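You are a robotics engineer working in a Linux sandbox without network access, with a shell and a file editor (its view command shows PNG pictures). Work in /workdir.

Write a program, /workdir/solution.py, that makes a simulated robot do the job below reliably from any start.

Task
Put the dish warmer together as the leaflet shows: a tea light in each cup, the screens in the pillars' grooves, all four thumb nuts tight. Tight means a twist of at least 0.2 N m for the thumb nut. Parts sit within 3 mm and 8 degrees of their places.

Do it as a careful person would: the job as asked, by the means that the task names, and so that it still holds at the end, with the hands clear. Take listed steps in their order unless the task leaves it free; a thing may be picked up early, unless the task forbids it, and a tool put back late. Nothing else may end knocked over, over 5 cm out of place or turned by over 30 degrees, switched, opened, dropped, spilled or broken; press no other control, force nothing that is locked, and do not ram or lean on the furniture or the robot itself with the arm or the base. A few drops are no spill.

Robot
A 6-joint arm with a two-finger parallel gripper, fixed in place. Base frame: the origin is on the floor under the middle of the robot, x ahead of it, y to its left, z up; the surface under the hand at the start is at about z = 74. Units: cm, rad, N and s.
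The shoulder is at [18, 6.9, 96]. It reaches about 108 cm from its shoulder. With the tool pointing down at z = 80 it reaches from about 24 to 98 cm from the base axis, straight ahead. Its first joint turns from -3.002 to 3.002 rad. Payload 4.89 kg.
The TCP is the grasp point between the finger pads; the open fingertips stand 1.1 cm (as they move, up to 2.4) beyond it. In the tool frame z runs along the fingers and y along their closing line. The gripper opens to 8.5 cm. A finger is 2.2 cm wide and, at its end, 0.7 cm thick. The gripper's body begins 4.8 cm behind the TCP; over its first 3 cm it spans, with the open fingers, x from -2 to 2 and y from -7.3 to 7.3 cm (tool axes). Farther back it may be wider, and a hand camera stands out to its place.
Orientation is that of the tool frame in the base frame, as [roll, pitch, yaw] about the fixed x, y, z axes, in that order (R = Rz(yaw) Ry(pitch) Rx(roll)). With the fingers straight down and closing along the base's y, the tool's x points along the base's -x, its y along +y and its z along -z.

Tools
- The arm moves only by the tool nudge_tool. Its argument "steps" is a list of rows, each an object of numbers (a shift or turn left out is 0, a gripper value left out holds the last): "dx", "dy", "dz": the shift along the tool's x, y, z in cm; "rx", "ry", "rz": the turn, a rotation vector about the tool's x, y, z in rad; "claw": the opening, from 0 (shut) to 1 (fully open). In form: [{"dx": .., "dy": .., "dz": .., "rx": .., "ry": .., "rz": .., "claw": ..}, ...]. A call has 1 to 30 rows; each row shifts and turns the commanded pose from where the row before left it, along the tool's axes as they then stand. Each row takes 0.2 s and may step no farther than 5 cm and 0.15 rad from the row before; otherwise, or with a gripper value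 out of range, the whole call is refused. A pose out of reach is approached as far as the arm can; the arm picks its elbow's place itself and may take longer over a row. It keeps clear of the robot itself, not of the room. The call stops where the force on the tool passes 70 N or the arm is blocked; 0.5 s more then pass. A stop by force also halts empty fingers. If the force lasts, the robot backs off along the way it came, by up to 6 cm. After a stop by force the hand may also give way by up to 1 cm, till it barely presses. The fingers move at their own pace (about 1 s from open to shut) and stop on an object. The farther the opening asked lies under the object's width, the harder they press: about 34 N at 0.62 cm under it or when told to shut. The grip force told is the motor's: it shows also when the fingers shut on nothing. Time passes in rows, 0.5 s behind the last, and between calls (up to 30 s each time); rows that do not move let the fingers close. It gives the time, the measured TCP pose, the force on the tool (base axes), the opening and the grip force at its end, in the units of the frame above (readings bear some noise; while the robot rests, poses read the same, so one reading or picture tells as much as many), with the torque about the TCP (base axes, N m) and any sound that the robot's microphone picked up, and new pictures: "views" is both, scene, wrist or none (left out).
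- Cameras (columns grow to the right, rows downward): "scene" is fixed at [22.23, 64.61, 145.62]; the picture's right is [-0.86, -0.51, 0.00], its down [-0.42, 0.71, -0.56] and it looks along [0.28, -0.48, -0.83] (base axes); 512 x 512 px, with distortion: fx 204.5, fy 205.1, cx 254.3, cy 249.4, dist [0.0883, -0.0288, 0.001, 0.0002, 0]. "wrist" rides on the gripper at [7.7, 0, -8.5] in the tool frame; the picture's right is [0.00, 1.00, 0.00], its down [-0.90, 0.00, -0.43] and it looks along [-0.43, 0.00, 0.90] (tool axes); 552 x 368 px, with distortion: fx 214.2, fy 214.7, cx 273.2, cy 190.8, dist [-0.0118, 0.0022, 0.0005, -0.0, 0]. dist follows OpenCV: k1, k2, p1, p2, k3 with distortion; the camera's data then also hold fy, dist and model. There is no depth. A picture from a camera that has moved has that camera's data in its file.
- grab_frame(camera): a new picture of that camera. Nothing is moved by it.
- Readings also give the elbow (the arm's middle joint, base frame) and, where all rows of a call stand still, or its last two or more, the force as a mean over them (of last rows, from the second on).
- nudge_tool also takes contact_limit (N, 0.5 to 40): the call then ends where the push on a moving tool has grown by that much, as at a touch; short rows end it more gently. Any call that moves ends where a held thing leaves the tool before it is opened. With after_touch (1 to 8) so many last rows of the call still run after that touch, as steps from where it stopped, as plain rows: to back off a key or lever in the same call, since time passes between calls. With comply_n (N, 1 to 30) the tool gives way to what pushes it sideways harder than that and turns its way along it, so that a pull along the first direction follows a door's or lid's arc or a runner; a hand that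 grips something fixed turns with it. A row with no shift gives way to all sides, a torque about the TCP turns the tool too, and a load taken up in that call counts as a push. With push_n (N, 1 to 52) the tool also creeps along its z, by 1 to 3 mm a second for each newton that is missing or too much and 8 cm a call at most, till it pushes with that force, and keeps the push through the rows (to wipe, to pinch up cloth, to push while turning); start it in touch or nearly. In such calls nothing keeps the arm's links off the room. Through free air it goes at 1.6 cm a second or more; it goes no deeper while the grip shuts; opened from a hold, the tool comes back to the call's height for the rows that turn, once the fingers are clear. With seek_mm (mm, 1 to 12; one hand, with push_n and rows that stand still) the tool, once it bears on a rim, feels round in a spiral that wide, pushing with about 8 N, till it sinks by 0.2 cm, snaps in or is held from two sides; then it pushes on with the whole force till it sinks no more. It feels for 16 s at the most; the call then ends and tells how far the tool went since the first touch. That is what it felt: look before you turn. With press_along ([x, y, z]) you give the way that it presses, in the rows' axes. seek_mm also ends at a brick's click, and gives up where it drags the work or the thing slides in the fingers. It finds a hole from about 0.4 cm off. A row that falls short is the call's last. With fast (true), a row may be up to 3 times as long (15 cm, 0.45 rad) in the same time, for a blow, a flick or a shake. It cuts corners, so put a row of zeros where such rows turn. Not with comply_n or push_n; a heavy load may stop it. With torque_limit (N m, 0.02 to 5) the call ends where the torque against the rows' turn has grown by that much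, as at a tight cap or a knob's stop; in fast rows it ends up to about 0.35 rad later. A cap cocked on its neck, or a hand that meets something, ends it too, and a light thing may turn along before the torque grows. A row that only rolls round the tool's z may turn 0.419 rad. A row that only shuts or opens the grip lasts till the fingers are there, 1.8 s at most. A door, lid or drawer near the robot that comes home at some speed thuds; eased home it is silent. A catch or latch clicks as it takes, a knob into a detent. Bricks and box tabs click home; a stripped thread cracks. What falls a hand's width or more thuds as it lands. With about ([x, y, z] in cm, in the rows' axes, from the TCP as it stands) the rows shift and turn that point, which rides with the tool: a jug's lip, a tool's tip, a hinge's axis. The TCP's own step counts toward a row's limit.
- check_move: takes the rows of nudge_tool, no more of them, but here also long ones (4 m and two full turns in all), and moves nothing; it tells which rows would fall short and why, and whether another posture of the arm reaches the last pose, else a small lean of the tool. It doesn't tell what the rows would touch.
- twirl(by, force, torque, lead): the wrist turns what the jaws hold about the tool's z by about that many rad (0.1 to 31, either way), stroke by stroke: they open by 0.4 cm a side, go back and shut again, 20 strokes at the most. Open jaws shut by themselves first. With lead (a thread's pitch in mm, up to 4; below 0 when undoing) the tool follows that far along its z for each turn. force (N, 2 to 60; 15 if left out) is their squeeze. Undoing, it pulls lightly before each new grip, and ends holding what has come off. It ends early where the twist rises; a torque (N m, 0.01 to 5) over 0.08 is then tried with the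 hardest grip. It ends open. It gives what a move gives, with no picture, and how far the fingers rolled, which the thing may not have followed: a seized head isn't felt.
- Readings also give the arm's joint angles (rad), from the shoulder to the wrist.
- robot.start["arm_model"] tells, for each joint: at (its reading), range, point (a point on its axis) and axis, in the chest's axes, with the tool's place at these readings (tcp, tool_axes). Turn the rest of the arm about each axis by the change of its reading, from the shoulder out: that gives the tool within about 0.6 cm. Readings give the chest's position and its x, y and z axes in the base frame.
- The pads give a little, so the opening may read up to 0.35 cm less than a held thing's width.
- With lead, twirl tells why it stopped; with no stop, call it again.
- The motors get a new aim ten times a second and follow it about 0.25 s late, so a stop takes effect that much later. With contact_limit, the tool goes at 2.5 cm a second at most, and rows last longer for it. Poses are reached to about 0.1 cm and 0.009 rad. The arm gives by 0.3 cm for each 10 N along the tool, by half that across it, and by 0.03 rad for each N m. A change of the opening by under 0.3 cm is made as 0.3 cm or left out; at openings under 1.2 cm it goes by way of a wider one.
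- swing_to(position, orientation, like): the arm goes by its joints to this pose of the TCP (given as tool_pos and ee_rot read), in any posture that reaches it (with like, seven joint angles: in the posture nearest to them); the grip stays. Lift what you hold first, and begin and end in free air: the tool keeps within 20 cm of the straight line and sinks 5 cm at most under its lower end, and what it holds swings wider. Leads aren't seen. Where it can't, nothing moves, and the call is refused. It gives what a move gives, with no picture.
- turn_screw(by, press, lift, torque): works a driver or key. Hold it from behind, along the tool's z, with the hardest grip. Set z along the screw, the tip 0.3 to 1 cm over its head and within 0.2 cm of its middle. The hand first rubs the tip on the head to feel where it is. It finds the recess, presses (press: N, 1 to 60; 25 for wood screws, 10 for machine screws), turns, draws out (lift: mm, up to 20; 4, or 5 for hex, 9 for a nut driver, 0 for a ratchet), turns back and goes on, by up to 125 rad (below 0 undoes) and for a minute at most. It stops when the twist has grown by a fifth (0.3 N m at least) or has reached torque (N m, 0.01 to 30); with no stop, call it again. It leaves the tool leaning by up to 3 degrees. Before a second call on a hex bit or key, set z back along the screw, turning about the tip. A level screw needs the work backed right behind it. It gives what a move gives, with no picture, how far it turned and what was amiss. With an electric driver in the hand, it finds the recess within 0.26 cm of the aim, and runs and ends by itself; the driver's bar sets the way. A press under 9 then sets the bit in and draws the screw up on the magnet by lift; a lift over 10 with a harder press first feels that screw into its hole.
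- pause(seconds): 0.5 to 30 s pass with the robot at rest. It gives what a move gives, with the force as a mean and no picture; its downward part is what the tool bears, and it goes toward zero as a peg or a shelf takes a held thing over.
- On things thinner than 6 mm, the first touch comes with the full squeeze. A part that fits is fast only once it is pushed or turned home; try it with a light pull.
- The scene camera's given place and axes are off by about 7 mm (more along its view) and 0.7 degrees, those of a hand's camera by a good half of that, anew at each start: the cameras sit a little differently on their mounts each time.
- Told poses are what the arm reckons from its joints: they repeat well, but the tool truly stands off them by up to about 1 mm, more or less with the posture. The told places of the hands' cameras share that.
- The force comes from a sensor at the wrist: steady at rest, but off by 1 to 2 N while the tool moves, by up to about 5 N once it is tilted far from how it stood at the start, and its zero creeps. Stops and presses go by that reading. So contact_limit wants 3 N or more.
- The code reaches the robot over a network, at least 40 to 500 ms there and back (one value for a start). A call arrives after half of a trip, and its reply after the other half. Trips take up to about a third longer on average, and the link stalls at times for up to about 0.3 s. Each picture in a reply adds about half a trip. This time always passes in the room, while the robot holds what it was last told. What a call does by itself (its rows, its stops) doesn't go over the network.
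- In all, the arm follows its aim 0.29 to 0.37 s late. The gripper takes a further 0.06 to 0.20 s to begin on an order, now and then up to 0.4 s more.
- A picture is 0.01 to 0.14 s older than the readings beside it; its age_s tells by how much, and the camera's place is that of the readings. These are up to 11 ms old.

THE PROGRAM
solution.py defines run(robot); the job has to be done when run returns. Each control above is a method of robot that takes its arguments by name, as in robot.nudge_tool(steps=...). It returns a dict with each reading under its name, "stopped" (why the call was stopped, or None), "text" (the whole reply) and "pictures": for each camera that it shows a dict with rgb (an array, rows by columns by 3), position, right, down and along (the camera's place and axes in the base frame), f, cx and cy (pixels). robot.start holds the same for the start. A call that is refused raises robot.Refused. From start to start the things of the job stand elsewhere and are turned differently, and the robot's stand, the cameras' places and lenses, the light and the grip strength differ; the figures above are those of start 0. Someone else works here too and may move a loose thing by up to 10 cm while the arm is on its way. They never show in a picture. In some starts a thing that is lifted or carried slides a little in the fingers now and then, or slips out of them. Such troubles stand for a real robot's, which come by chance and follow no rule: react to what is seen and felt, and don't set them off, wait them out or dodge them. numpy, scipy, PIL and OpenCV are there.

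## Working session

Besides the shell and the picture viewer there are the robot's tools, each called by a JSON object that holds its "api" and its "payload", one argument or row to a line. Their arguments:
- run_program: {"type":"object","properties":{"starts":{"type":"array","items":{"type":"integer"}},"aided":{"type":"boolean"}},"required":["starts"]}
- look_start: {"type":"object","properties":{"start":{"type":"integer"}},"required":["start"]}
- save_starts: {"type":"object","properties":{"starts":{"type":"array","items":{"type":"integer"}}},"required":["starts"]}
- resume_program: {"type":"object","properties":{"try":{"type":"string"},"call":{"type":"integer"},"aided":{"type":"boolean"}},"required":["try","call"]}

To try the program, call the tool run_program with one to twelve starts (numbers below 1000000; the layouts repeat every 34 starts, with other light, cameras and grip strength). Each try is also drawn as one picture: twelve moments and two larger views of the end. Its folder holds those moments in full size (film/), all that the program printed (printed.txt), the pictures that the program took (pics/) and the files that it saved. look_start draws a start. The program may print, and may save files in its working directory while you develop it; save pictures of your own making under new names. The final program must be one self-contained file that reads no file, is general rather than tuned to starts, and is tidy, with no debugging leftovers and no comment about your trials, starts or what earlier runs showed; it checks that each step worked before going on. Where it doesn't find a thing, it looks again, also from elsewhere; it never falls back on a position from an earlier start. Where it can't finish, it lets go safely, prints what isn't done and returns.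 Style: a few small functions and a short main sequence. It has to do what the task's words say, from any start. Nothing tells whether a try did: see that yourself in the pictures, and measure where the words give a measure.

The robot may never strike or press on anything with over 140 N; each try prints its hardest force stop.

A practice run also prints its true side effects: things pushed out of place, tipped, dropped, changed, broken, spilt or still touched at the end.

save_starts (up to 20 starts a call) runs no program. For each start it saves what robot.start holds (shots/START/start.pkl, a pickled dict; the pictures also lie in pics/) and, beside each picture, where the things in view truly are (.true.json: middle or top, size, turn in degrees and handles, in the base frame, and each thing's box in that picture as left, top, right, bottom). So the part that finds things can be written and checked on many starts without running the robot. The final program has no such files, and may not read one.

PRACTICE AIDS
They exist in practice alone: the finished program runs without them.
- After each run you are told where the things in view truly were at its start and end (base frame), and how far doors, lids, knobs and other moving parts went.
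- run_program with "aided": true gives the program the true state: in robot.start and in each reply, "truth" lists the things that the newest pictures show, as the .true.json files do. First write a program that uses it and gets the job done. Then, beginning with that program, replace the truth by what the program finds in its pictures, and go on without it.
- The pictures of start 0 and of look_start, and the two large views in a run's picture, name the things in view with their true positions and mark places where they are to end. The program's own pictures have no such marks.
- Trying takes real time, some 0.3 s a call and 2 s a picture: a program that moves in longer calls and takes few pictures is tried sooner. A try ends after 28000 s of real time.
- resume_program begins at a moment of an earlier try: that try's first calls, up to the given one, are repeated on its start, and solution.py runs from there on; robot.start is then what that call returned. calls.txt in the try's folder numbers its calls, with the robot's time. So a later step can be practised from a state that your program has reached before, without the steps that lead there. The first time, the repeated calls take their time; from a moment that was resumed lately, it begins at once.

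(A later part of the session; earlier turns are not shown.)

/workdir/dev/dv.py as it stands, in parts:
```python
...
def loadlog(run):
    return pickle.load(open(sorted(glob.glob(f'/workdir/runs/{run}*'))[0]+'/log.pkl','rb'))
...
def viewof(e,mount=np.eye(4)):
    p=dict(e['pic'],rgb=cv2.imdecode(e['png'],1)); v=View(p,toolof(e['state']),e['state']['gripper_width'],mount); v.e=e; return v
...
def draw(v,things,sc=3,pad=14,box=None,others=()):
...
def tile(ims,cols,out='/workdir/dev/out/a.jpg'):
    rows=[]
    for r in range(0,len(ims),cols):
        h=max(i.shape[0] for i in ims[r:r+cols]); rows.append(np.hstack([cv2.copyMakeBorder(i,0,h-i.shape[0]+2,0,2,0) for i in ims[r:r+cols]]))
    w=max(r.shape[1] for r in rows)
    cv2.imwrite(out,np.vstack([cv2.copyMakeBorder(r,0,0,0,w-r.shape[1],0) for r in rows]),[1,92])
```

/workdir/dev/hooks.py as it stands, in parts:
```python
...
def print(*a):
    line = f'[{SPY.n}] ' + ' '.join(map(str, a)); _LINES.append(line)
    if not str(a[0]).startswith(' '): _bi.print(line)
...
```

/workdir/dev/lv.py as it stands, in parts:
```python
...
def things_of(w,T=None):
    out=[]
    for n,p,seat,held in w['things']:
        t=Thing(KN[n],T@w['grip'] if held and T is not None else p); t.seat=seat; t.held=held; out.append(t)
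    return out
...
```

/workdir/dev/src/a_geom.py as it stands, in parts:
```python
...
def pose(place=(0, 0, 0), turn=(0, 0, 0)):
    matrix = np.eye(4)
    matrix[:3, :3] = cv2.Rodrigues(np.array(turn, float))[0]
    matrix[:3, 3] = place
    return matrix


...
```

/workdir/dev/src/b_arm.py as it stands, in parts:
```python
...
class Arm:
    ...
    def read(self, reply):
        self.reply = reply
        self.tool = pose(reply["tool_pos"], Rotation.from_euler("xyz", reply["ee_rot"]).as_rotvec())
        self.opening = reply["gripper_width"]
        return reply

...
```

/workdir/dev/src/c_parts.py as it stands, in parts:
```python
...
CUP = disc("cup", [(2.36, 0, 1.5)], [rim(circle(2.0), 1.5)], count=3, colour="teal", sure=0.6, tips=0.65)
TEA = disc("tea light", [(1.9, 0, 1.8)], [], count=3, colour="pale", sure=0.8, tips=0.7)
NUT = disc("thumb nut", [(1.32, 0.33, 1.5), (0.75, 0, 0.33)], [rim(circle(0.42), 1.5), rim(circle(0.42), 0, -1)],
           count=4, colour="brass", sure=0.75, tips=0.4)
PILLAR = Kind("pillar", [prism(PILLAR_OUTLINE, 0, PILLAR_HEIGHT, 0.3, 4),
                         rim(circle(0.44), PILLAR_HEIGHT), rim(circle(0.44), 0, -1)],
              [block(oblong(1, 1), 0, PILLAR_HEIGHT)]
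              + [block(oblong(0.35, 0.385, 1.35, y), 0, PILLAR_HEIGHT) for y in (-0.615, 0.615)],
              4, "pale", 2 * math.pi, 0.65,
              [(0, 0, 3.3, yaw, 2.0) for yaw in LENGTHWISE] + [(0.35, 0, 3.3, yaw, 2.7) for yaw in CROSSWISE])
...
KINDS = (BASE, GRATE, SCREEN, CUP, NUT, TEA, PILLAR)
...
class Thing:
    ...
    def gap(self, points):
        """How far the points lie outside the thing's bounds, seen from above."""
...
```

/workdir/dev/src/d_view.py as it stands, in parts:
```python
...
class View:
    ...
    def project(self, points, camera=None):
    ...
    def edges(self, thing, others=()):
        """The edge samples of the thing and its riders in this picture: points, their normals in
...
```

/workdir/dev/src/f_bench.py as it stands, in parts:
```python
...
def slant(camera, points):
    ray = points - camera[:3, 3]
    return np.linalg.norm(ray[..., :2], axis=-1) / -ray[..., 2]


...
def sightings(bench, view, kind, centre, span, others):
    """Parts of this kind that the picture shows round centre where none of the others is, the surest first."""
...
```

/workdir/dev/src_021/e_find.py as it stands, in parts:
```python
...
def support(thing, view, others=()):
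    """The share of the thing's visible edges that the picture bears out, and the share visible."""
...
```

```bash
cd /workdir; cat dev/src/h_job.py; cat dev/hooks.py; cat dev/build.sh dev/ed.py dev/dv.py dev/mkres.py
```

```text
# ---------------------------------------------------------------- putting parts on the base

def fit_base(bench, views, span=1.2, turns=(0, -0.04, 0.04)):
    """Finds the base's exact place, and with it that of the parts on it."""
    base, before = bench.base, bench.base.pose
    others = bench.others(base)
    if support(base, views[0], others)[0] < 0.5:
        sweep(base, views[0], level_shifts(base, views[0], span), turns, others)
    fit(base, views, base.pose, (0.15, 0.15, 0, 0, 0, 0.01), others)
    if max(support(base, view, others)[0] for view in views) < 0.5:
        base.pose = before
        raise Trouble("the base is not where it was seen")


def bring(bench, seat, entry):
    """Carries the held part over its seat, and measures both from there."""
    def hover():
        return raised(bench.base.pose @ seat @ inverse(bench.grip), entry + 2.5)
    bench.arm.move(raised(bench.arm.aim, 3), step=1.5)
    height = CARRY_HEIGHT + 4 + hover()[2, 3] - lowest(hover(), bench.boxes(8))
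    views = []
    for tool in (*over(bench, bench.base.middle, yaw_and_lean(hover())[0], height), hover()):
        views.insert(0, bench.travel(tool))
        if bench.held.kind is not SCREEN:
            check_held(bench, views[0])
        fit_base(bench, views)
    bench.arm.dial(hover(), 0.003 if bench.held.kind.large else 0.01)
    return bench.base.pose @ seat


def height_over(bench, goal):
    return (bench.arm.tool @ bench.grip)[2, 3] - goal[2, 3]


def lower(bench, goal, height, touch=None):
    """Shifts the held part to so far over goal, without turning it."""
    arm = bench.arm
    place = goal[:3, 3] + height * UP - (arm.tool @ bench.grip)[:3, 3] + arm.tool[:3, 3]
    return arm.move(shifted(arm.aim, place - arm.aim[:3, 3]), step=1 if touch else 2, touch=touch)


def nearby(goal, steps):
    """Poses round goal, the nearest first, so many steps off in its x, y and yaw."""
    grid = np.unique(np.array(list(itertools.product(range(-2, 3), repeat=3))) * np.sign(steps), axis=0)
    return [goal @ upright(x, y, 0, yaw) for x, y, yaw in np.array(sorted(grid, key=np.linalg.norm)[:33]) * steps]


def aim_at(bench, place, height):
    if bench.held.kind.large:
        bench.arm.dial(raised(place @ inverse(bench.grip), height), 0.003)
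    lower(bench, place, height)


def feel_in(bench, goal, entry, depth, enough=0.27):
    """Tries the part at goal and round it until it sinks by depth, or at least enough, past the height entry."""
    for place in nearby(goal, (0.12, 0.12, 0.007 * bench.held.kind.large)):
        aim_at(bench, place, entry + 0.5)
        if not lower(bench, place, entry - depth, touch=4) or height_over(bench, goal) < entry - enough:
            return place
        lower(bench, place, entry + 0.5)
    raise Trouble(f"the {bench.held.kind.name} does not go into its place")


def press_home(bench, place):
    for force in (5, 8, 12, 12, 12):
        lower(bench, place, -0.5, touch=force)
        if height_over(bench, place) < 0.35:
            return
    raise Trouble(f"the {bench.held.kind.name} sticks {height_over(bench, place):.1f} cm over its seat")


def put_cup(bench, seat):
    press_home(bench, feel_in(bench, bring(bench, seat, RING_HEIGHT), RING_HEIGHT, 0.6))


def put_tea(bench, seat):
    rim_height = 1.5 - CUP_FLOOR
    feel_in(bench, bring(bench, seat, rim_height), rim_height, 0.6)


def put_on_rods(bench, seat):
    entry = ROD_TOP - seat[2, 3]
    press_home(bench, feel_in(bench, bring(bench, seat, entry), entry, 0.8))


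def level_screen(bench, goal):
    """Presses the held screen on the pillars' tops beside the grooves, which sets it level in the
    fingers, and then looks at it over the dark plate."""
    inward = goal[:3, 1] * np.sign(goal[:3, 1] @ (bench.base.middle - goal[:3, 3]))
    lower(bench, shifted(goal, 0.6 * inward), PILLAR_HEIGHT + 1.8)
    if not lower(bench, shifted(goal, 0.6 * inward), PILLAR_HEIGHT - 1, touch=9):
        raise Trouble("the screen does not meet the pillars")
    now = bench.arm.tool @ bench.grip
    bench.grip = inverse(bench.arm.tool) @ upright(*now[:2, 3], goal[2, 3] + PILLAR_HEIGHT, yaw_of(now))
    bench.arm.move(raised(bench.arm.aim, 1))
    bench.arm.move(shifted(bench.arm.aim, 1.3 * inward), look=True)
    check_screen(bench, bench.view())


def put_screen(bench, seat):
    """One end alone on a pillar only tilts the screen in the fingers, with a slight push and a twist."""
    goal = bring(bench, seat, PILLAR_HEIGHT)
    for place in nearby(goal, (0.12, 0.08, 0.006)):
        level_screen(bench, goal)
        aim_at(bench, place, PILLAR_HEIGHT + 0.6)
        idle = bench.arm.load
        blocked = lower(bench, place, PILLAR_HEIGHT - 0.8, touch=4)
        push, twist = np.split(bench.arm.load - idle, 2)
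        if not blocked and push[2] + 10 * abs(twist @ goal[:3, 1]) < 2.7:
            return press_home(bench, place)
        lower(bench, place, PILLAR_HEIGHT + 1.8)
    raise Trouble("the screen does not go into its grooves")


def put_nut(bench, seat):
    """Screws the nut down. Fingers that slip on it before the first twist is reached try a lesser one."""
    entry = ROD_TOP - seat[2, 3]
    if apart(bench.held.pose, bench.base.pose @ seat) > 0.4:
        goal = feel_in(bench, bring(bench, seat, entry), entry, 0.8, 0.37)
        if height_over(bench, goal) < 0.5:
            raise Trouble("the thumb nut does not meet the thread")
    bench.release()
    for torque in [0.3] * 6 + [0.24] * 4:
        why = bench.arm.read(bench.robot.twirl(by=20, lead=THREAD_PITCH, torque=torque))["stopped"]
        bench.arm.lose_aim()
        if why and "torque asked" in why:
            return
        if why and "nothing" in why:
            break
    raise Trouble("the thumb nut does not screw down tight")


def side_views(bench, thing):
    """Clear poses over the thing, turned well away from the hand's present one."""
    yaw = yaw_and_lean(bench.arm.tool)[0]
    height = max(bench.arm.tool[2, 3], TABLE + CARRY_HEIGHT + 3) + 6 * thing.kind.large
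    tools = [hand_pose((*thing.middle[:2], height) + 2 * heading(yaw + turn), yaw + turn) for turn in (1.3, -1.3, 2.2, -2.2)]
    tools = [tool for tool in tools if clearance(tool, hand_boxes(FULL_OPENING), bench.cloud()) > 1.5]
    return sorted(tools, key=lambda tool: math.dist(carry(tool, (7.7, 0, 0)), bench.base.middle) + abs(posture(tool)[1]))


def sits_right(bench, thing, seat, views):
    """Measures where on the base the part is, and tells whether that is its seat."""
    fit_base(bench, views)
    thing.pose, others = bench.base.pose @ seat, bench.others(thing)
    if thing.kind is SCREEN:
        doubt = (0, 0.1, 0, 0, 0, 0.01)
    else:
        doubt = (0.2, 0.2, 0.2, 0.04, 0.04, 0.1 * (thing.kind.period > 0))
        sweep(thing, views[-1], level_shifts(thing, views[-1], 0.4), (0,), others)
    fit(thing, views, thing.pose, doubt, others)
    off = inverse(bench.base.pose @ seat) @ thing.pose
    return (max(support(thing, view, others)[0] for view in views) > 0.45
            and np.linalg.norm(off[:2, 3]) < 0.3 and abs(off[2, 3]) < 0.3 and np.linalg.norm(turn_of(off)) < 0.09)


def check_seat(bench, thing, seat):
    """Looks at the part from two sides, and notes where on the base it sits."""
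    thing.pose, first = bench.base.pose @ seat, bench.view()
    for tool in side_views(bench, thing) + [bench.arm.aim]:
        if sits_right(bench, thing, seat, [first, bench.travel(tool, FULL_OPENING)]):
            found = inverse(bench.base.pose) @ thing.pose
            thing.seat = upright(*found[:2, 3], seat[2, 3], yaw_of(found))
            thing.pose = bench.base.pose @ thing.seat
            return bench.base.riders.append(thing)
    raise Trouble(f"the {thing.kind.name} does not show in its place")


def pick_out(bench, kind):
    """The loose parts of this kind, those on the base and the near ones first; looks for missing ones."""
    for _ in survey(bench) if bench.missing(kind) else ():
        if not bench.missing(kind):
            break
    if not bench.loose(kind):
        raise Trouble(f"no {kind.name} was found")
    return sorted(bench.loose(kind), key=lambda thing: (bench.base.gap(thing.middle) > 0, math.dist(thing.middle, SHOULDER)))


def install(bench, kind, seat, put):
    """Takes a part of this kind, if need be after setting it right or nearer, and puts it in its seat."""
    seats = [seat @ pose(turn=turn * UP) for turn in np.arange(0, 6.2, kind.period or math.pi / 12)]
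    leans = (0, 0.17, -0.17, 0.35, -0.35) if kind is SCREEN else (0,)
    for _ in range(6):
        things, goals = pick_out(bench, kind), [bench.base.pose @ seat for seat in seats]
        for thing in things:
            goal = take(bench, thing, goals, kind.pinches, leans) if thing in bench.things else None
            if goal is not None:
                seat = min(seats, key=lambda seat: np.linalg.norm(turn_of(bench.base.pose @ seat @ inverse(goal))))
                put(bench, seat)
                let_go(bench)
                return check_seat(bench, thing, seat)
        thing = pick_out(bench, kind)[0]
        if kind is GRATE:
            drag(bench, thing, 27, 10, lambda place: math.dist(place[:2, 3], SHOULDER[:2]) < 87)
        elif kind is not SCREEN:
            fetch(bench, thing)
    raise Trouble(f"the {kind.name} cannot be gripped")


def draw_base_in(bench):
    """Draws the base nearer by its middle cup, where the hand cannot stand upright over every rod."""
    def farthest_rod(place):
        return max(math.dist(carry(place, (*rod, 0))[:2], SHOULDER[:2]) for rod in RODS)
    if farthest_rod(bench.base.pose) > 89.3:
        drag(bench, bench.base, 7, 22, lambda place: farthest_rod(place) < 88.7)
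        fit_base(bench, [bench.view()])


def steps(bench):
    yield get_bearings,
    for x in RINGS:
        yield install, CUP, upright(x, 0, PLATE_TOP), put_cup
    for cup in bench.seated(CUP):
        yield install, TEA, upright(*cup.seat[:2, 3], PLATE_TOP + CUP_FLOOR), put_tea
    yield draw_base_in,
    for x, y in RODS:
        yield install, PILLAR, upright(x, y, PLATE_TOP, math.pi * (x > 0)), put_on_rods
    for side in (1, -1):
        one, other = (carry(p.seat, (1.3, 0, 0)) for p in bench.seated(PILLAR) if p.seat[1, 3] * side > 0)
        yield install, SCREEN, upright(*(one + other) / 2, math.atan((one - other)[1] / (one - other)[0])), put_screen
    yield install, GRATE, upright(0, 0, PLATE_TOP + PILLAR_HEIGHT), put_on_rods
    for x, y in RODS:
        yield install, NUT, upright(x, y, PLATE_TOP + PILLAR_HEIGHT + RAIL), put_nut


def free_hand(bench, trouble):
    arm, thing = bench.arm, bench.held
    if thing and "left the tool" in str(trouble):
        bench.release()
        if thing.kind is not BASE:
            bench.forget(thing)
        bench.robot.pause(seconds=3)
    if bench.held and thing.kind is not BASE:
        arm.move(raised(arm.aim, max(0.5, TABLE + CARRY_HEIGHT - lowest(arm.aim, bench.boxes(arm.opening)))))
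        put_down(bench, thing.home)
    else:
        let_go(bench)


def look_again(bench):
    """Looks from high above at where the hand is, and at the base."""
    look_below(bench)
    for base in bench.of(BASE):
        for tool in over(bench, base.middle, azimuth(base.middle), 27):
            fit_base(bench, [bench.travel(tool, FULL_OPENING)], 11, np.arange(-0.6, 0.6, 0.04))


def persist(bench, action, *details):
    """Tries a step until it works, and tells whether it did."""
    trouble = None
    for tries_left in range(5, -1, -1):
        try:
            if trouble:
                free_hand(bench, trouble)
                look_again(bench)
            if tries_left:
                action(bench, *details)
                return True
        except (Trouble, bench.robot.Refused) as error:
            trouble = error
            print(f"Trouble: {error}.")
    return False


def run(robot):
    bench = Bench(robot)
    if all(persist(bench, *step) for step in steps(bench)):
        print("The dish warmer is put together.")
    else:
        seated = [thing.kind for thing in bench.things if thing.seat is not None]
        print("Not in place:", ", ".join(f"{kind.count - seated.count(kind)} x {kind.name}"
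                                         for kind in KINDS[1:] if seated.count(kind) < kind.count))


# ================================================================ development only
import pickle as _pk, time as _time, builtins as _bi, traceback as _tb
class Spy:
    def __init__(s, robot):
        s._r = robot; s.start = robot.start; s.Refused = robot.Refused; s.last = robot.start; s.n = 0; s.log = []; s.bench = None; s.truth = []
        s._keep(robot.start, 'start', {})
    def _keep(s, o, name, kw):
        if 'tool_pos' in o: s.last = o
        if o.get('truth'): s.truth = o['truth']
        e = {k: v for k, v in o.items() if k not in ('pictures', 'arm_model')}; e.update(n=s.n, call=name, kw=kw)
        e['stack'] = [f.name for f in _tb.extract_stack()[:-2] if f.name in globals() and f.name not in ('run', '_run')]
        if o.get('pictures') and 'wrist' in o['pictures']:
            e['pic'] = {k: v for k, v in o['pictures']['wrist'].items() if k != 'rgb'}
            e['state'] = {k: s.last[k] for k in ('tool_pos', 'ee_rot', 'gripper_width', 'clock')}
            e['png'] = cv2.imencode('.png', o['pictures']['wrist']['rgb'])[1]
            if s.bench: e['world'] = world(s.bench)
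        s.log.append(e)
    def __getattr__(s, name):
        f = getattr(s._r, name)
        def call(**kw):
            o = f(**kw); s.n += 1; s._keep(o, name, kw); return o
        return call
def world(b):
    return dict(things=[(t.kind.name, t.pose.copy(), t.seat, t.held) for t in b.things], mount=b.mount, grip=b.grip, homes=[t.home for t in b.things], strayed=[k.name for k in b.strayed])
SPY = None
_LINES = []
def print(*a):
    line = f'[{SPY.n}] ' + ' '.join(map(str, a)); _LINES.append(line)
    if not str(a[0]).startswith(' '): _bi.print(line)
_init = Bench.__init__
def _spy_init(self, robot):
    _init(self, robot); SPY.bench = self
Bench.__init__ = _spy_init
_lower = lower
def lower(bench, goal, height, touch=None):
    r = _lower(bench, goal, height, touch)
    if touch: print('    lower', bench.held.kind.name, round(height, 2), '->', round(height_over(bench, goal), 2), r, bench.arm.reply['contact_force'], bench.arm.reply['ft_torque'])
    return r
_check_held = check_held
def check_held(bench, view):
    g = bench.grip.copy()
    try: _check_held(bench, view)
    finally: print('    held', (bench.grip[:3, 3] - g[:3, 3]).round(2), turn_of(bench.grip @ inverse(g)).round(3), np.round(support(bench.held, view), 2), 'at', bench.grip[:3, 3].round(2))
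_check_screen = check_screen
def check_screen(bench, view):
    g = bench.grip.copy()
    try: _check_screen(bench, view)
    finally: print('    screen', (bench.grip[:3, 3] - g[:3, 3]).round(2), turn_of(bench.grip @ inverse(g)).round(3), np.round(support(bench.held, view), 2), 'at', bench.grip[:3, 3].round(2))
_fetch = fetch
def fetch(bench, thing):
    print('fetch', thing.kind.name, thing.middle.round(1), 'up', thing.pose[2, :3].round(1)); _fetch(bench, thing)
_fit_base = fit_base
def fit_base(bench, views, *a):
    g = bench.base.pose.copy()
    try: _fit_base(bench, views, *a)
    finally: d = inverse(g) @ bench.base.pose; print('    base', d[:2, 3].round(2), round(yaw_of(d), 4), np.round(support(bench.base, views[0], bench.others(bench.base)), 2))
_sits = sits_right
def sits_right(bench, thing, seat, views):
    r = _sits(bench, thing, seat, views); off = inverse(bench.base.pose @ seat) @ thing.pose
    print('  seat', thing.kind.name, r, off[:3, 3].round(2), turn_of(off).round(3), round(max(support(thing, v, bench.others(thing))[0] for v in views), 2))
    return r
_free_hand = free_hand
def free_hand(bench, trouble):
    thing = bench.held; at = bench.arm.tool[:3, 3].copy(); st = SPY.log[-1]['stack']
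    try: _free_hand(bench, trouble)
    finally:
        if 'left the tool' in str(trouble) and thing:
            SPY.grab_frame(camera='scene')
            nm = {'cup': 'candle cup', 'pillar': 'grooved pillar', 'screen': 'wind screen', 'grate': 'top grate', 'base': 'warmer base'}.get(thing.kind.name, thing.kind.name)
            T = sorted([t for t in SPY.truth if t['name'] == nm], key=lambda t: math.dist(t['centre'][:2], at[:2]))[:2]
            print('DROP', nm, st[-4:], 'tool', at.round(1), 'from', thing.home[:2, 3].round(1), 'on base', carry(inverse(bench.base.pose), at).round(1), [(t['centre'], t['tilt']) for t in T])
def restore(bench, blob):
    import zlib, base64
    w = _pk.loads(zlib.decompress(base64.b64decode(blob))); names = {k.name: k for k in (*KINDS, RACK, LEAFLET)}
    bench.mount, bench.grip = w['mount'], w['grip']
    bench.seen, bench.bare, bench.white = (w[k].astype(np.float32) / 4 for k in ('seen', 'bare', 'white'))
    for n, p, seat, held in w['things']:
        t = Thing(names[n], p); t.seat, t.held = seat, held; bench.things.append(t)
        if held: bench.held = t; t.pose = bench.arm.tool @ bench.grip
    for t, p in zip(bench.things, w.get('homes', [])): t.home = p
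    bench.strayed = {names[n] for n in w.get('strayed', [])}
    bench.base.riders = [t for t in bench.things if t.seat is not None]
_run = run
def run(robot):
    global SPY
    SPY = Spy(robot); t = _time.process_time()
    try:
        _run(SPY)
    finally:
        b = SPY.bench
        _pk.dump(SPY.log, open('log.pkl', 'wb')); _pk.dump(dict(world(b), seen=b.seen, bare=b.bare, white=b.white), open('state.pkl', 'wb'))
        _bi.print('cpu', round(_time.process_time() - t), 'seated', len(b.base.riders) if b.of(BASE) else 0); open('lines.txt', 'w').write('\n'.join(_LINES) + '\n')
#!/bin/sh
cd /workdir; cat dev/src/*.py dev/hooks.py > solution.py; python -c "import solution"; rm -rf __pycache__
def sub(f,a,b,c=1):
    f=f if '/' in f else __import__('glob').glob(f'/workdir/dev/src/{f}_*.py')[0]
    s=open(f).read(); assert a in s,(f,a); open(f,'w').write(s.replace(a,b,c))
def between(f,a,b,new):
    f=f if '/' in f else __import__('glob').glob(f'/workdir/dev/src/{f}_*.py')[0]
    s=open(f).read(); i=s.index(a); j=s.index(b,i) if b else len(s); open(f,'w').write(s[:i]+new+s[j:])
import sys,pickle,glob,time,math
import numpy as np,cv2
np.set_printoptions(precision=3,suppress=True,linewidth=170)
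for _f in sorted(glob.glob('/workdir/dev/src/[a-z]_*.py')): exec(compile(open(_f).read(),_f,'exec'))
NAMES={'candle cup':CUP,'tea light':TEA,'grooved pillar':PILLAR,'wind screen':SCREEN,'top grate':GRATE,'thumb nut':NUT,'warmer base':BASE}
def loadlog(run):
    return pickle.load(open(sorted(glob.glob(f'/workdir/runs/{run}*'))[0]+'/log.pkl','rb'))
def toolof(s): return pose(s['tool_pos'],Rotation.from_euler('xyz',s['ee_rot']).as_rotvec())
def viewof(e,mount=np.eye(4)):
    p=dict(e['pic'],rgb=cv2.imdecode(e['png'],1)); v=View(p,toolof(e['state']),e['state']['gripper_width'],mount); v.e=e; return v
def tthing(t):
    k=NAMES[t['name']]; p=upright(t['centre'][0],t['centre'][1],t['foot_top_z'][0],math.radians(t['yaw']))
    return Thing(k,p@pose((-0.35,0,0)) if k is PILLAR else p)
def draw(v,things,sc=3,pad=14,box=None,others=()):
    uv=[v.project(v.edges(t,others)[0]) for t in things]; uv=np.vstack(uv+[np.zeros((0,2))]); h,w=v.clear.shape
    if box is None:
        if len(uv)==0: box=(0,0,w,h)
        else: box=(*np.clip(uv.min(0)-pad,0,[w-2,h-2]).astype(int),*np.clip(uv.max(0)+pad,2,[w,h]).astype(int))
    x0,y0,x1,y1=box
    im=cv2.resize(v.picture['rgb'][y0:y1,x0:x1,::-1],None,fx=sc,fy=sc,interpolation=cv2.INTER_CUBIC)
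    for p in uv: cv2.circle(im,tuple(((p-[x0,y0]+.5)*sc-.5).round().astype(int).tolist()),1 if sc>2 else 0,(0,255,0),-1)
    return im
def tile(ims,cols,out='/workdir/dev/out/a.jpg'):
    rows=[]
    for r in range(0,len(ims),cols):
        h=max(i.shape[0] for i in ims[r:r+cols]); rows.append(np.hstack([cv2.copyMakeBorder(i,0,h-i.shape[0]+2,0,2,0) for i in ims[r:r+cols]]))
    w=max(r.shape[1] for r in rows)
    cv2.imwrite(out,np.vstack([cv2.copyMakeBorder(r,0,0,0,w-r.shape[1],0) for r in rows]),[1,92])
# mkres.py run call [extra.py]: solution.py that goes on from the world as believed at the first picture after that call
import sys,pickle,glob,zlib,base64,numpy as np,os
d=sorted(glob.glob(f'/workdir/runs/{sys.argv[1]}*'))[0]; n=int(sys.argv[2])
L=pickle.load(open(d+'/log.pkl','rb')); S=pickle.load(open(d+'/state.pkl','rb'))
w=dict(next((e['world'] for e in L if e['n']>n and 'world' in e),S))
prev=[e['world'] for e in L if e['n']<=n and 'world' in e][-1]
if any(t[3] for t in prev['things']) and not any(t[3] for t in w['things']): w=dict(prev)
for k in ('seen','bare','white'): w[k]=np.minimum(S[k]*4,255).astype(np.uint8)
blob=base64.b64encode(zlib.compress(pickle.dumps(w))).decode()
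os.system('/workdir/dev/build.sh')
extra=open(sys.argv[3]).read() if len(sys.argv)>3 else '''
_steps = steps
def steps(bench):
    restore(bench, BLOB)
    done = len(bench.base.riders)
    return itertools.islice(_steps(bench), 1 + done + (done > 6), None)
'''
open('/workdir/solution.py','a').write(f'\nBLOB = {blob!r}\n'+extra)
```

```bash
cd /workdir; for f in k2 k5 k6 k14 k16 lv; do echo "#### $f"; cat dev/$f.py; done; ls runs | tail -30; ls shots | head -50; df -h /workdir | tail -1
```

```text
#### k2
exec(open('/workdir/dev/dv.py').read())
import os
R=[]
def err(t,T):
    c=[u for u in T if u.kind is t.kind]
    if not c: return 99,0
    u=min(c,key=lambda u:math.dist(u.middle,t.middle))
    return math.dist(u.middle,t.middle),(wrap(yaw_of(t.pose)-yaw_of(u.pose),t.kind.period) if t.kind.period else 0)
t0=time.time(); nv=0
for run in sys.argv[1:]:
    L=[e for e in loadlog(run) if 'png' in e]; f=f'dev/mount_{run[4:]}.npy'
    T={}
    for e in L:
        for t in e['truth']: T[t['name'],round(t['centre'][0]),round(t['centre'][1])]=t
    T=[tthing(t) for t in T.values()]
    if not os.path.exists(f):
        V=[viewof(e) for e in L]; b=[t for t in T if t.kind is BASE][0]
        fit(b,V,b.pose.copy(),(0,)*6,(),(.5,.5,.5,.01,.01,.01),(9,6,4,2,1.5,1.5)); np.save(f,inverse(V[0].told)@V[0].camera)
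    m=np.load(f)
    for e in L:
        v=viewof(e,m); nv+=1; got=set()
        for k in KINDS:
            for g in guesses(v,k,STANDING[k],v.tool[:3,3],40):
                t=Thing(k,g); s,sh=settle(t,v,1.0 if k.size.max()<7 else 1.5,STANDING[k].turns); d,a=err(t,T)
                R.append((k.name,run,e['n'],d<1 and abs(a)<.2,s,sh,on_table(t,v),d,a,t.middle,math.dist(t.middle[:2],v.camera[:2,3])/(v.camera[2,3]-74)))
                if R[-1][3]: got.add(id(min([u for u in T if u.kind is k],key=lambda u:math.dist(u.middle,t.middle))))
        for u in T:
            if id(u) not in got:
                s,sh=support(u,v,[o for o in T if o is not u])
                ob=math.dist(u.middle[:2],v.camera[:2,3])/(v.camera[2,3]-74)
                if sh>.8 and ob<1: print('missed',run,e['n'],u.kind.name,u.middle,v.project(u.middle),round(s,2),round(ob,2))
print('s/view',(time.time()-t0)/nv)
pickle.dump(R,open('dev/out/R.pkl','wb'))
for k in KINDS:
    for ok in (True,False):
        r=np.array([x[4:9] for x in R if x[0]==k.name and x[3]==ok and x[5]>.7 and x[10]<1]).reshape(-1,5)
        if len(r): print(k.name,ok,len(r),'sup',np.percentile(r[:,0],[0,10,50,90,100]).round(2),'tab',np.percentile(r[:,2],[0,10,50,90,100]).round(2),*(('err',np.percentile(r[:,3],[50,90]).round(2),np.percentile(abs(r[:,4]),[50,90]).round(3)) if ok else ('onTable sup',np.sort(r[r[:,2]>.5,0])[-5:].round(2))))
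#### k5
exec(open('/workdir/dev/lv.py').read().split("if __name__")[0])
run=sys.argv[1]; kind={k.name:k for k in KINDS}[sys.argv[2]]
L=loadlog(run); P=[e for e in L if 'png' in e]; ims=[]
for e in P:
    if e['n'] not in map(int,sys.argv[3:]): continue
    w=e.get('world',dict(things=[],mount=np.eye(4))); v=viewof(e,w['mount']); T=[t for t in things_of(w,v.tool) if t.kind is not kind]; rest=STANDING[kind]
    found=[]
    for g in guesses(v,kind,rest,v.tool[:3,3],40):
        t=Thing(kind,g); m=t.middle.copy(); sl=slant(v.camera,t.middle); near=min([o.gap(t.middle) for o in T]+[9])
        s=settle(t,v,1.5 if kind.large else 1,rest.turns,T); print(e['n'],m.round(1),round(yaw_of(g),2),'->',t.middle.round(1),round(yaw_of(t.pose),2),'slant',round(sl,2),'near',round(near,1),np.round(s,2),round(on_table(t,v,T),2)); found.append((s[0],t))
    if found: ims.append(draw(v,[max(found,key=lambda f:f[0])[1]],sc=3))
    ims.append(cv2.cvtColor(np.uint8(v.masks[kind.colour]*255),cv2.COLOR_GRAY2BGR))
tile(ims,2)
#### k6
exec(open('/workdir/dev/dv.py').read())
sys.path.insert(0,'/workdir/dev'); from truth import truth
def likeness(thing, view):
    inside = np.zeros(view.clear.shape, np.uint8)
    for box in thing.kind.blocks:
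        corners = view.project(carry(thing.pose, list(itertools.product(*box.T))))
        cv2.fillConvexPoly(inside, cv2.convexHull(corners.round().astype(np.int32)), 1)
    around = cv2.dilate(inside, np.ones((13, 13))) - cv2.dilate(inside, np.ones((5, 5)))
    within, without = ((view.masks[thing.kind.colour] * view.clear * part).sum() / ((view.clear * part).sum() + 1) for part in (inside, around))
    return within - without
R=[]
for run in sys.argv[1:]:
    L=[e for e in loadlog(run) if 'png' in e and (run.startswith('007') or e['n']==0 or e['n']<10)][:9]
    T=[tthing(t) for t in truth(int(run.split('start')[1]))]
    for e in L:
        v=viewof(e)
        for k in (BASE,GRATE,SCREEN):
            tried=[]
            for g,gs in guesses(v,k,STANDING[k],v.tool[:3,3],40):
                t=Thing(k,g)
                if any(o.gap(t.middle)<0.8 for o in tried): continue
                tried.append(t)
                if slant(v.camera,t.middle)>1.2: continue
                s,sh=settle(t,v,1.5,STANDING[k].turns)
                if sh<0.7: continue
                u=min([u for u in T if u.kind is k],key=lambda u:math.dist(u.middle,t.middle))
                ok=math.dist(u.middle,t.middle)<1.8 and abs(wrap(yaw_of(t.pose)-yaw_of(u.pose),math.pi))<.15
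                R.append((k.name,ok,s,gs,on_table(t,v),sh,run,e['n'],math.dist(u.middle,t.middle)))
for k in ('base','grate','screen'):
    for ok in (True,False):
        r=[x for x in R if x[0]==k and x[1]==ok and x[4]>(0.1 if k=='screen' else 0.5)]; a=np.array([x[2:4] for x in r]); q=[0,5,25,50,75,95,100]
        print(k,ok,len(r),'sup',np.percentile(a[:,0],q).round(2),'like',np.percentile(a[:,1],q).round(2),'mean',np.percentile(a.mean(1),q).round(2))
        for x in sorted(r,key=lambda x:(x[2]+x[3])*(1 if ok else -1))[:4]: print('    ',np.round(x[2:6],2),x[6:8],round(x[8],1))
#### k14
exec(open('/workdir/dev/lv.py').read().split("if __name__")[0])
ims=[]
for a in sys.argv[2:]:
    run,rng=a.split(':'); lo,hi=map(int,rng.split('-')); L=loadlog(run); P=[e for e in L if 'png' in e]
    for i,e in enumerate(P[:-1]):
        if lo<=e['n']<=hi:
            w=P[i+1]['world']; v=viewof(e,w['mount'])
            for t in things_of(w,v.tool):
                d=np.linalg.norm(t.middle-v.camera[:3,3]); p=v.project(t.middle)
                if t.kind.name.startswith(sys.argv[1]) and d<26 and 20<p[0]<530 and 20<p[1]<348 and t.seat is None and sample(v.clear,p[None])[0]>0.5:
                    r=int(t.kind.size.max()*0.8*214/d)+2; x,y=p.astype(int); c=v.picture['rgb'][max(y-r,0):y+r,max(x-r,0):x+r,::-1]
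                    c=cv2.resize(np.uint8((c/255.)**0.7*255),(190,190),interpolation=cv2.INTER_CUBIC); cv2.putText(c,f"{e['n']} s{slant(v.camera,t.middle):.1f} d{d:.0f}",(2,12),0,0.45,(0,0,255),1); ims.append(c)
tile(ims[:32],8)
#### k16
exec(open('/workdir/dev/dv.py').read())
run,xyz=sys.argv[1],np.array(eval(sys.argv[2])); lo,hi=map(int,sys.argv[3].split('-')); R=float(sys.argv[4]); ims=[]
for e in loadlog(run):
    if 'png' in e and lo<=e['n']<=hi:
        v=viewof(e,e['world']['mount']); p=v.project(xyz); d=np.linalg.norm(xyz-v.camera[:3,3])
        if 15<p[0]<535 and 15<p[1]<353 and sample(v.clear,p[None])[0]>.5:
            r=int(R*214/d); x,y=p.astype(int); c=v.picture['rgb'][max(y-r,0):y+r,max(x-r,0):x+r,::-1]
            c=cv2.resize(c,(250,250),interpolation=cv2.INTER_CUBIC); cv2.putText(c,f"{e['n']} s{slant(v.camera,xyz):.1f} d{d:.0f}",(2,12),0,0.45,(0,0,255),1); ims.append((d,c))
tile([c for d,c in sorted(ims,key=lambda a:a[0])[:12]],6)
#### lv
# lv.py run cols scale [crop] n... : pictures with the believed things drawn in
exec(open('/workdir/dev/dv.py').read())
KN={k.name:k for k in (*KINDS,RACK,LEAFLET)}
def things_of(w,T=None):
    out=[]
    for n,p,seat,held in w['things']:
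        t=Thing(KN[n],T@w['grip'] if held and T is not None else p); t.seat=seat; t.held=held; out.append(t)
    return out
if __name__=='__main__':
    run,cols,sc=sys.argv[1],int(sys.argv[2]),float(sys.argv[3]); L=loadlog(run); P=[e for e in L if 'png' in e]; ims=[]; box=(0,0,552,368)
    final=pickle.load(open(sorted(glob.glob(f'/workdir/runs/{run}*'))[0]+'/state.pkl','rb'))
    for a in sys.argv[4:]:
        if ',' in a: box=tuple(map(int,a.split(','))); continue
        lo,hi=map(int,(a.split('-')*2)[:2])
        for i,e in enumerate(P):
            if lo<=e['n']<=hi:
                w=P[i+1]['world'] if i+1<len(P) else final; v=viewof(e,w['mount']); T=[t for t in things_of(w,v.tool) if t.kind in KINDS]
                im=cv2.resize(v.picture['rgb'][box[1]:box[3],box[0]:box[2],::-1],None,fx=sc,fy=sc,interpolation=cv2.INTER_CUBIC if sc>1 else cv2.INTER_AREA)
                for t in T:
                    for p in v.project(v.edges(t,[o for o in T if o is not t])[0]) if len(v.edges(t,[o for o in T if o is not t])[0]) else []: cv2.circle(im,tuple(((p-box[:2]+.5)*sc-.5).round().astype(int).tolist()),1 if sc>2 else 0,(0,255,0),-1)
                cv2.putText(im,f"{e['n']} {e['stack'][-3] if len(e['stack'])>2 else ''} {(e['stack'] or [''])[-1]}",(5,18),0,0.55,(0,0,255),2); ims.append(im)
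    tile(ims,cols)
014_start5
015_start1
016_start3
016_start4
017_start3
018_start3
019_start3
019_start4
020_start0
020_start1
020_start3
020_start4
021_start0
021_start1
021_start2
021_start4
021_start5
021_start6
021_start7
021_start8
022_start0
022_start1
022_start10
022_start11
022_start12
022_start2
022_start5
022_start7
022_start8
022_start9
0
1
10
11
12
13
14
15
16
17
18
19
2
20
21
22
23
24
25
26
27
28
29
3
30
31
32
33
4
5
6
7
8
9
/dev/vda        252G  3.7G   78G   5% /
```

```bash
cd /workdir; cat > dev/k17.py <<'EOF'
# k17.py strayed(0/1) every run... : sightings of small parts against the believed world
exec(open('/workdir/dev/lv.py').read().split("if __name__")[0])
import collections
class B: pass
b=B(); b.strayed=set(KINDS) if sys.argv[1]=='1' else set(); every=int(sys.argv[2]); C=collections.Counter(); ims=[]; t0=time.time(); nv=0
S=collections.defaultdict(list)
def crop(v,t,txt):
    d=np.linalg.norm(t.middle-v.camera[:3,3]); p=v.project(t.middle); r=int(t.kind.size.max()*0.9*214/d)+3; x,y=p.astype(int)
    box=(max(x-r,0),max(y-r,0),min(x+r,552),min(y+r,368))
    if box[2]-box[0]<4 or box[3]-box[1]<4: return
    c=cv2.resize(draw(v,[t],sc=max(1,round(95/r)),box=box),(190,190)); cv2.putText(c,txt,(2,12),0,0.4,(0,0,255),1); ims.append(c)
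for run in sys.argv[3:]:
    P=[e for e in loadlog(run) if 'png' in e]
    Q=[(e,P[i+1]['world']) for i,e in enumerate(P[:-1]) if 'world' in e and not np.allclose(e['world']['mount'],np.eye(4)) and not any(t[3] for t in e['world']['things'])][::every]
    for e,w in Q:
        v=viewof(e,w['mount']); T=things_of(w,v.tool); nv+=1
        for t in T: t.held=False
        for k in (CUP,TEA,NUT,PILLAR):
            loose=[t for t in T if t.kind is k and t.seat is None]; oth=[t for t in T if t not in loose]; got=[]
            for s in sightings(b,v,k,v.tool[:3,3],40,oth):
                if any(g.gap(s.middle)<=0.5 for g in got): continue
                got.append(s); m=[t for t in loose if t.gap(s.middle)<0.8]; up=s.pose[2,2]
                r='FP' if not m else 'ok' if up>0.9 else 'flip' if up<-0.9 else 'edge'
                d=np.linalg.norm(s.middle-v.camera[:3,3]); C[k.name,r,'near' if d<24 else 'far']+=1; sup=support(s,v,oth)[0]
                if r=='ok': S[k.name].append(sup)
                elif not(k is TEA and r=='flip'): crop(v,s,f"{run[9:]}:{e['n']} {k.name[:3]} {r} {sup:.2f} d{d:.0f}")
            for t in loose:
                if slant(v.camera,t.middle)<1 and v.edges(t,[o for o in T if o is not t])[2]>0.8 and not any(g.gap(t.middle)<0.8 for g in got):
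                    d=np.linalg.norm(t.middle-v.camera[:3,3]); C[k.name,'miss','near' if d<24 else 'far']+=1
print(nv,(time.time()-t0)/nv)
for k in sorted(C): print(k,C[k])
for k in S: print(k,np.percentile(S[k],[0,10,50,90]).round(2))
if ims: tile(ims[:48],8)
EOF
(timeout 550 python dev/k17.py 0 6 022_start2 022_start7 022_start8 022_start9 022_start10 022_start11 > dev/out/o0.txt &  timeout 550 python dev/k17.py 1 8 022_start2 022_start7 022_start8 022_start9 022_start10 022_start11 > dev/out/o1.txt; wait); cat dev/out/o0.txt dev/out/o1.txt
```

```text
79 0.3331790573989289
('cup', 'miss', 'near') 6
('cup', 'ok', 'far') 2
('cup', 'ok', 'near') 7
('pillar', 'miss', 'near') 5
('pillar', 'ok', 'far') 6
('pillar', 'ok', 'near') 16
('tea light', 'miss', 'near') 6
('tea light', 'ok', 'far') 2
('tea light', 'ok', 'near') 7
('thumb nut', 'miss', 'near') 7
('thumb nut', 'ok', 'far') 29
('thumb nut', 'ok', 'near') 28
cup [0.85 0.89 0.96 0.98]
pillar [0.76 0.81 0.89 0.94]
thumb nut [0.78 0.92 0.96 1.  ]
tea light [0.82 0.92 0.98 1.  ]
60 2.6586602210998533
('cup', 'flip', 'far') 1
('cup', 'miss', 'near') 1
('cup', 'ok', 'near') 12
('pillar', 'FP', 'far') 7
('pillar', 'FP', 'near') 5
('pillar', 'miss', 'near') 2
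('pillar', 'ok', 'far') 1
('pillar', 'ok', 'near') 21
('tea light', 'flip', 'near') 2
('tea light', 'miss', 'near') 1
('tea light', 'ok', 'near') 6
('thumb nut', 'miss', 'near') 6
('thumb nut', 'ok', 'far') 23
('thumb nut', 'ok', 'near') 31
cup [0.86 0.9  0.95 0.98]
pillar [0.75 0.79 0.89 0.95]
thumb nut [0.82 0.91 0.96 1.  ]
tea light [0.82 0.84 0.96 0.98]
```

View /workdir/dev/out/a.jpg

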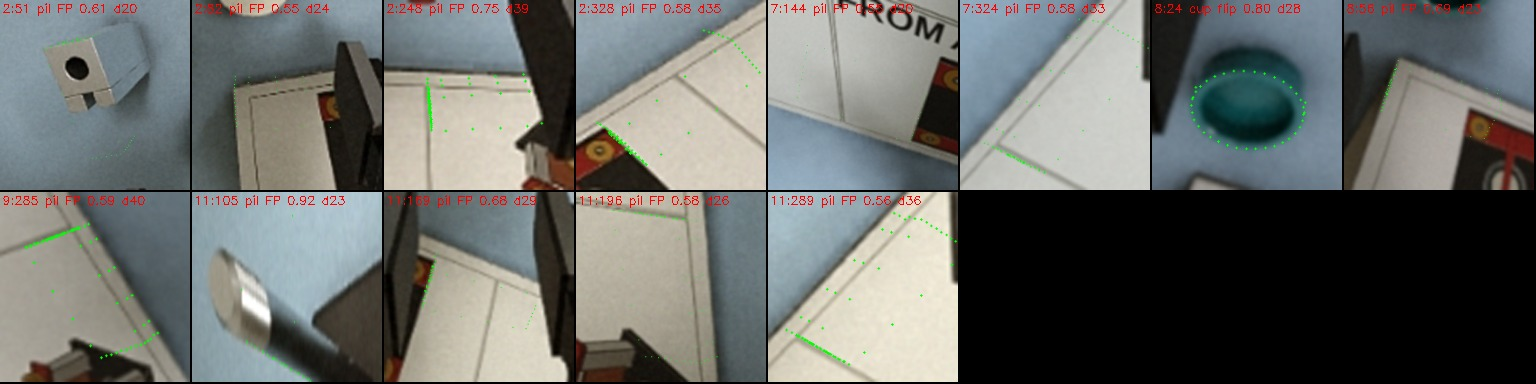

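```bash
cd /workdir; cat dev/out/o0.txt dev/out/o1.txt | head -5
```

```text
79 0.3331790573989289
('cup', 'miss', 'near') 6
('cup', 'ok', 'far') 2
('cup', 'ok', 'near') 7
('pillar', 'miss', 'near') 5
```

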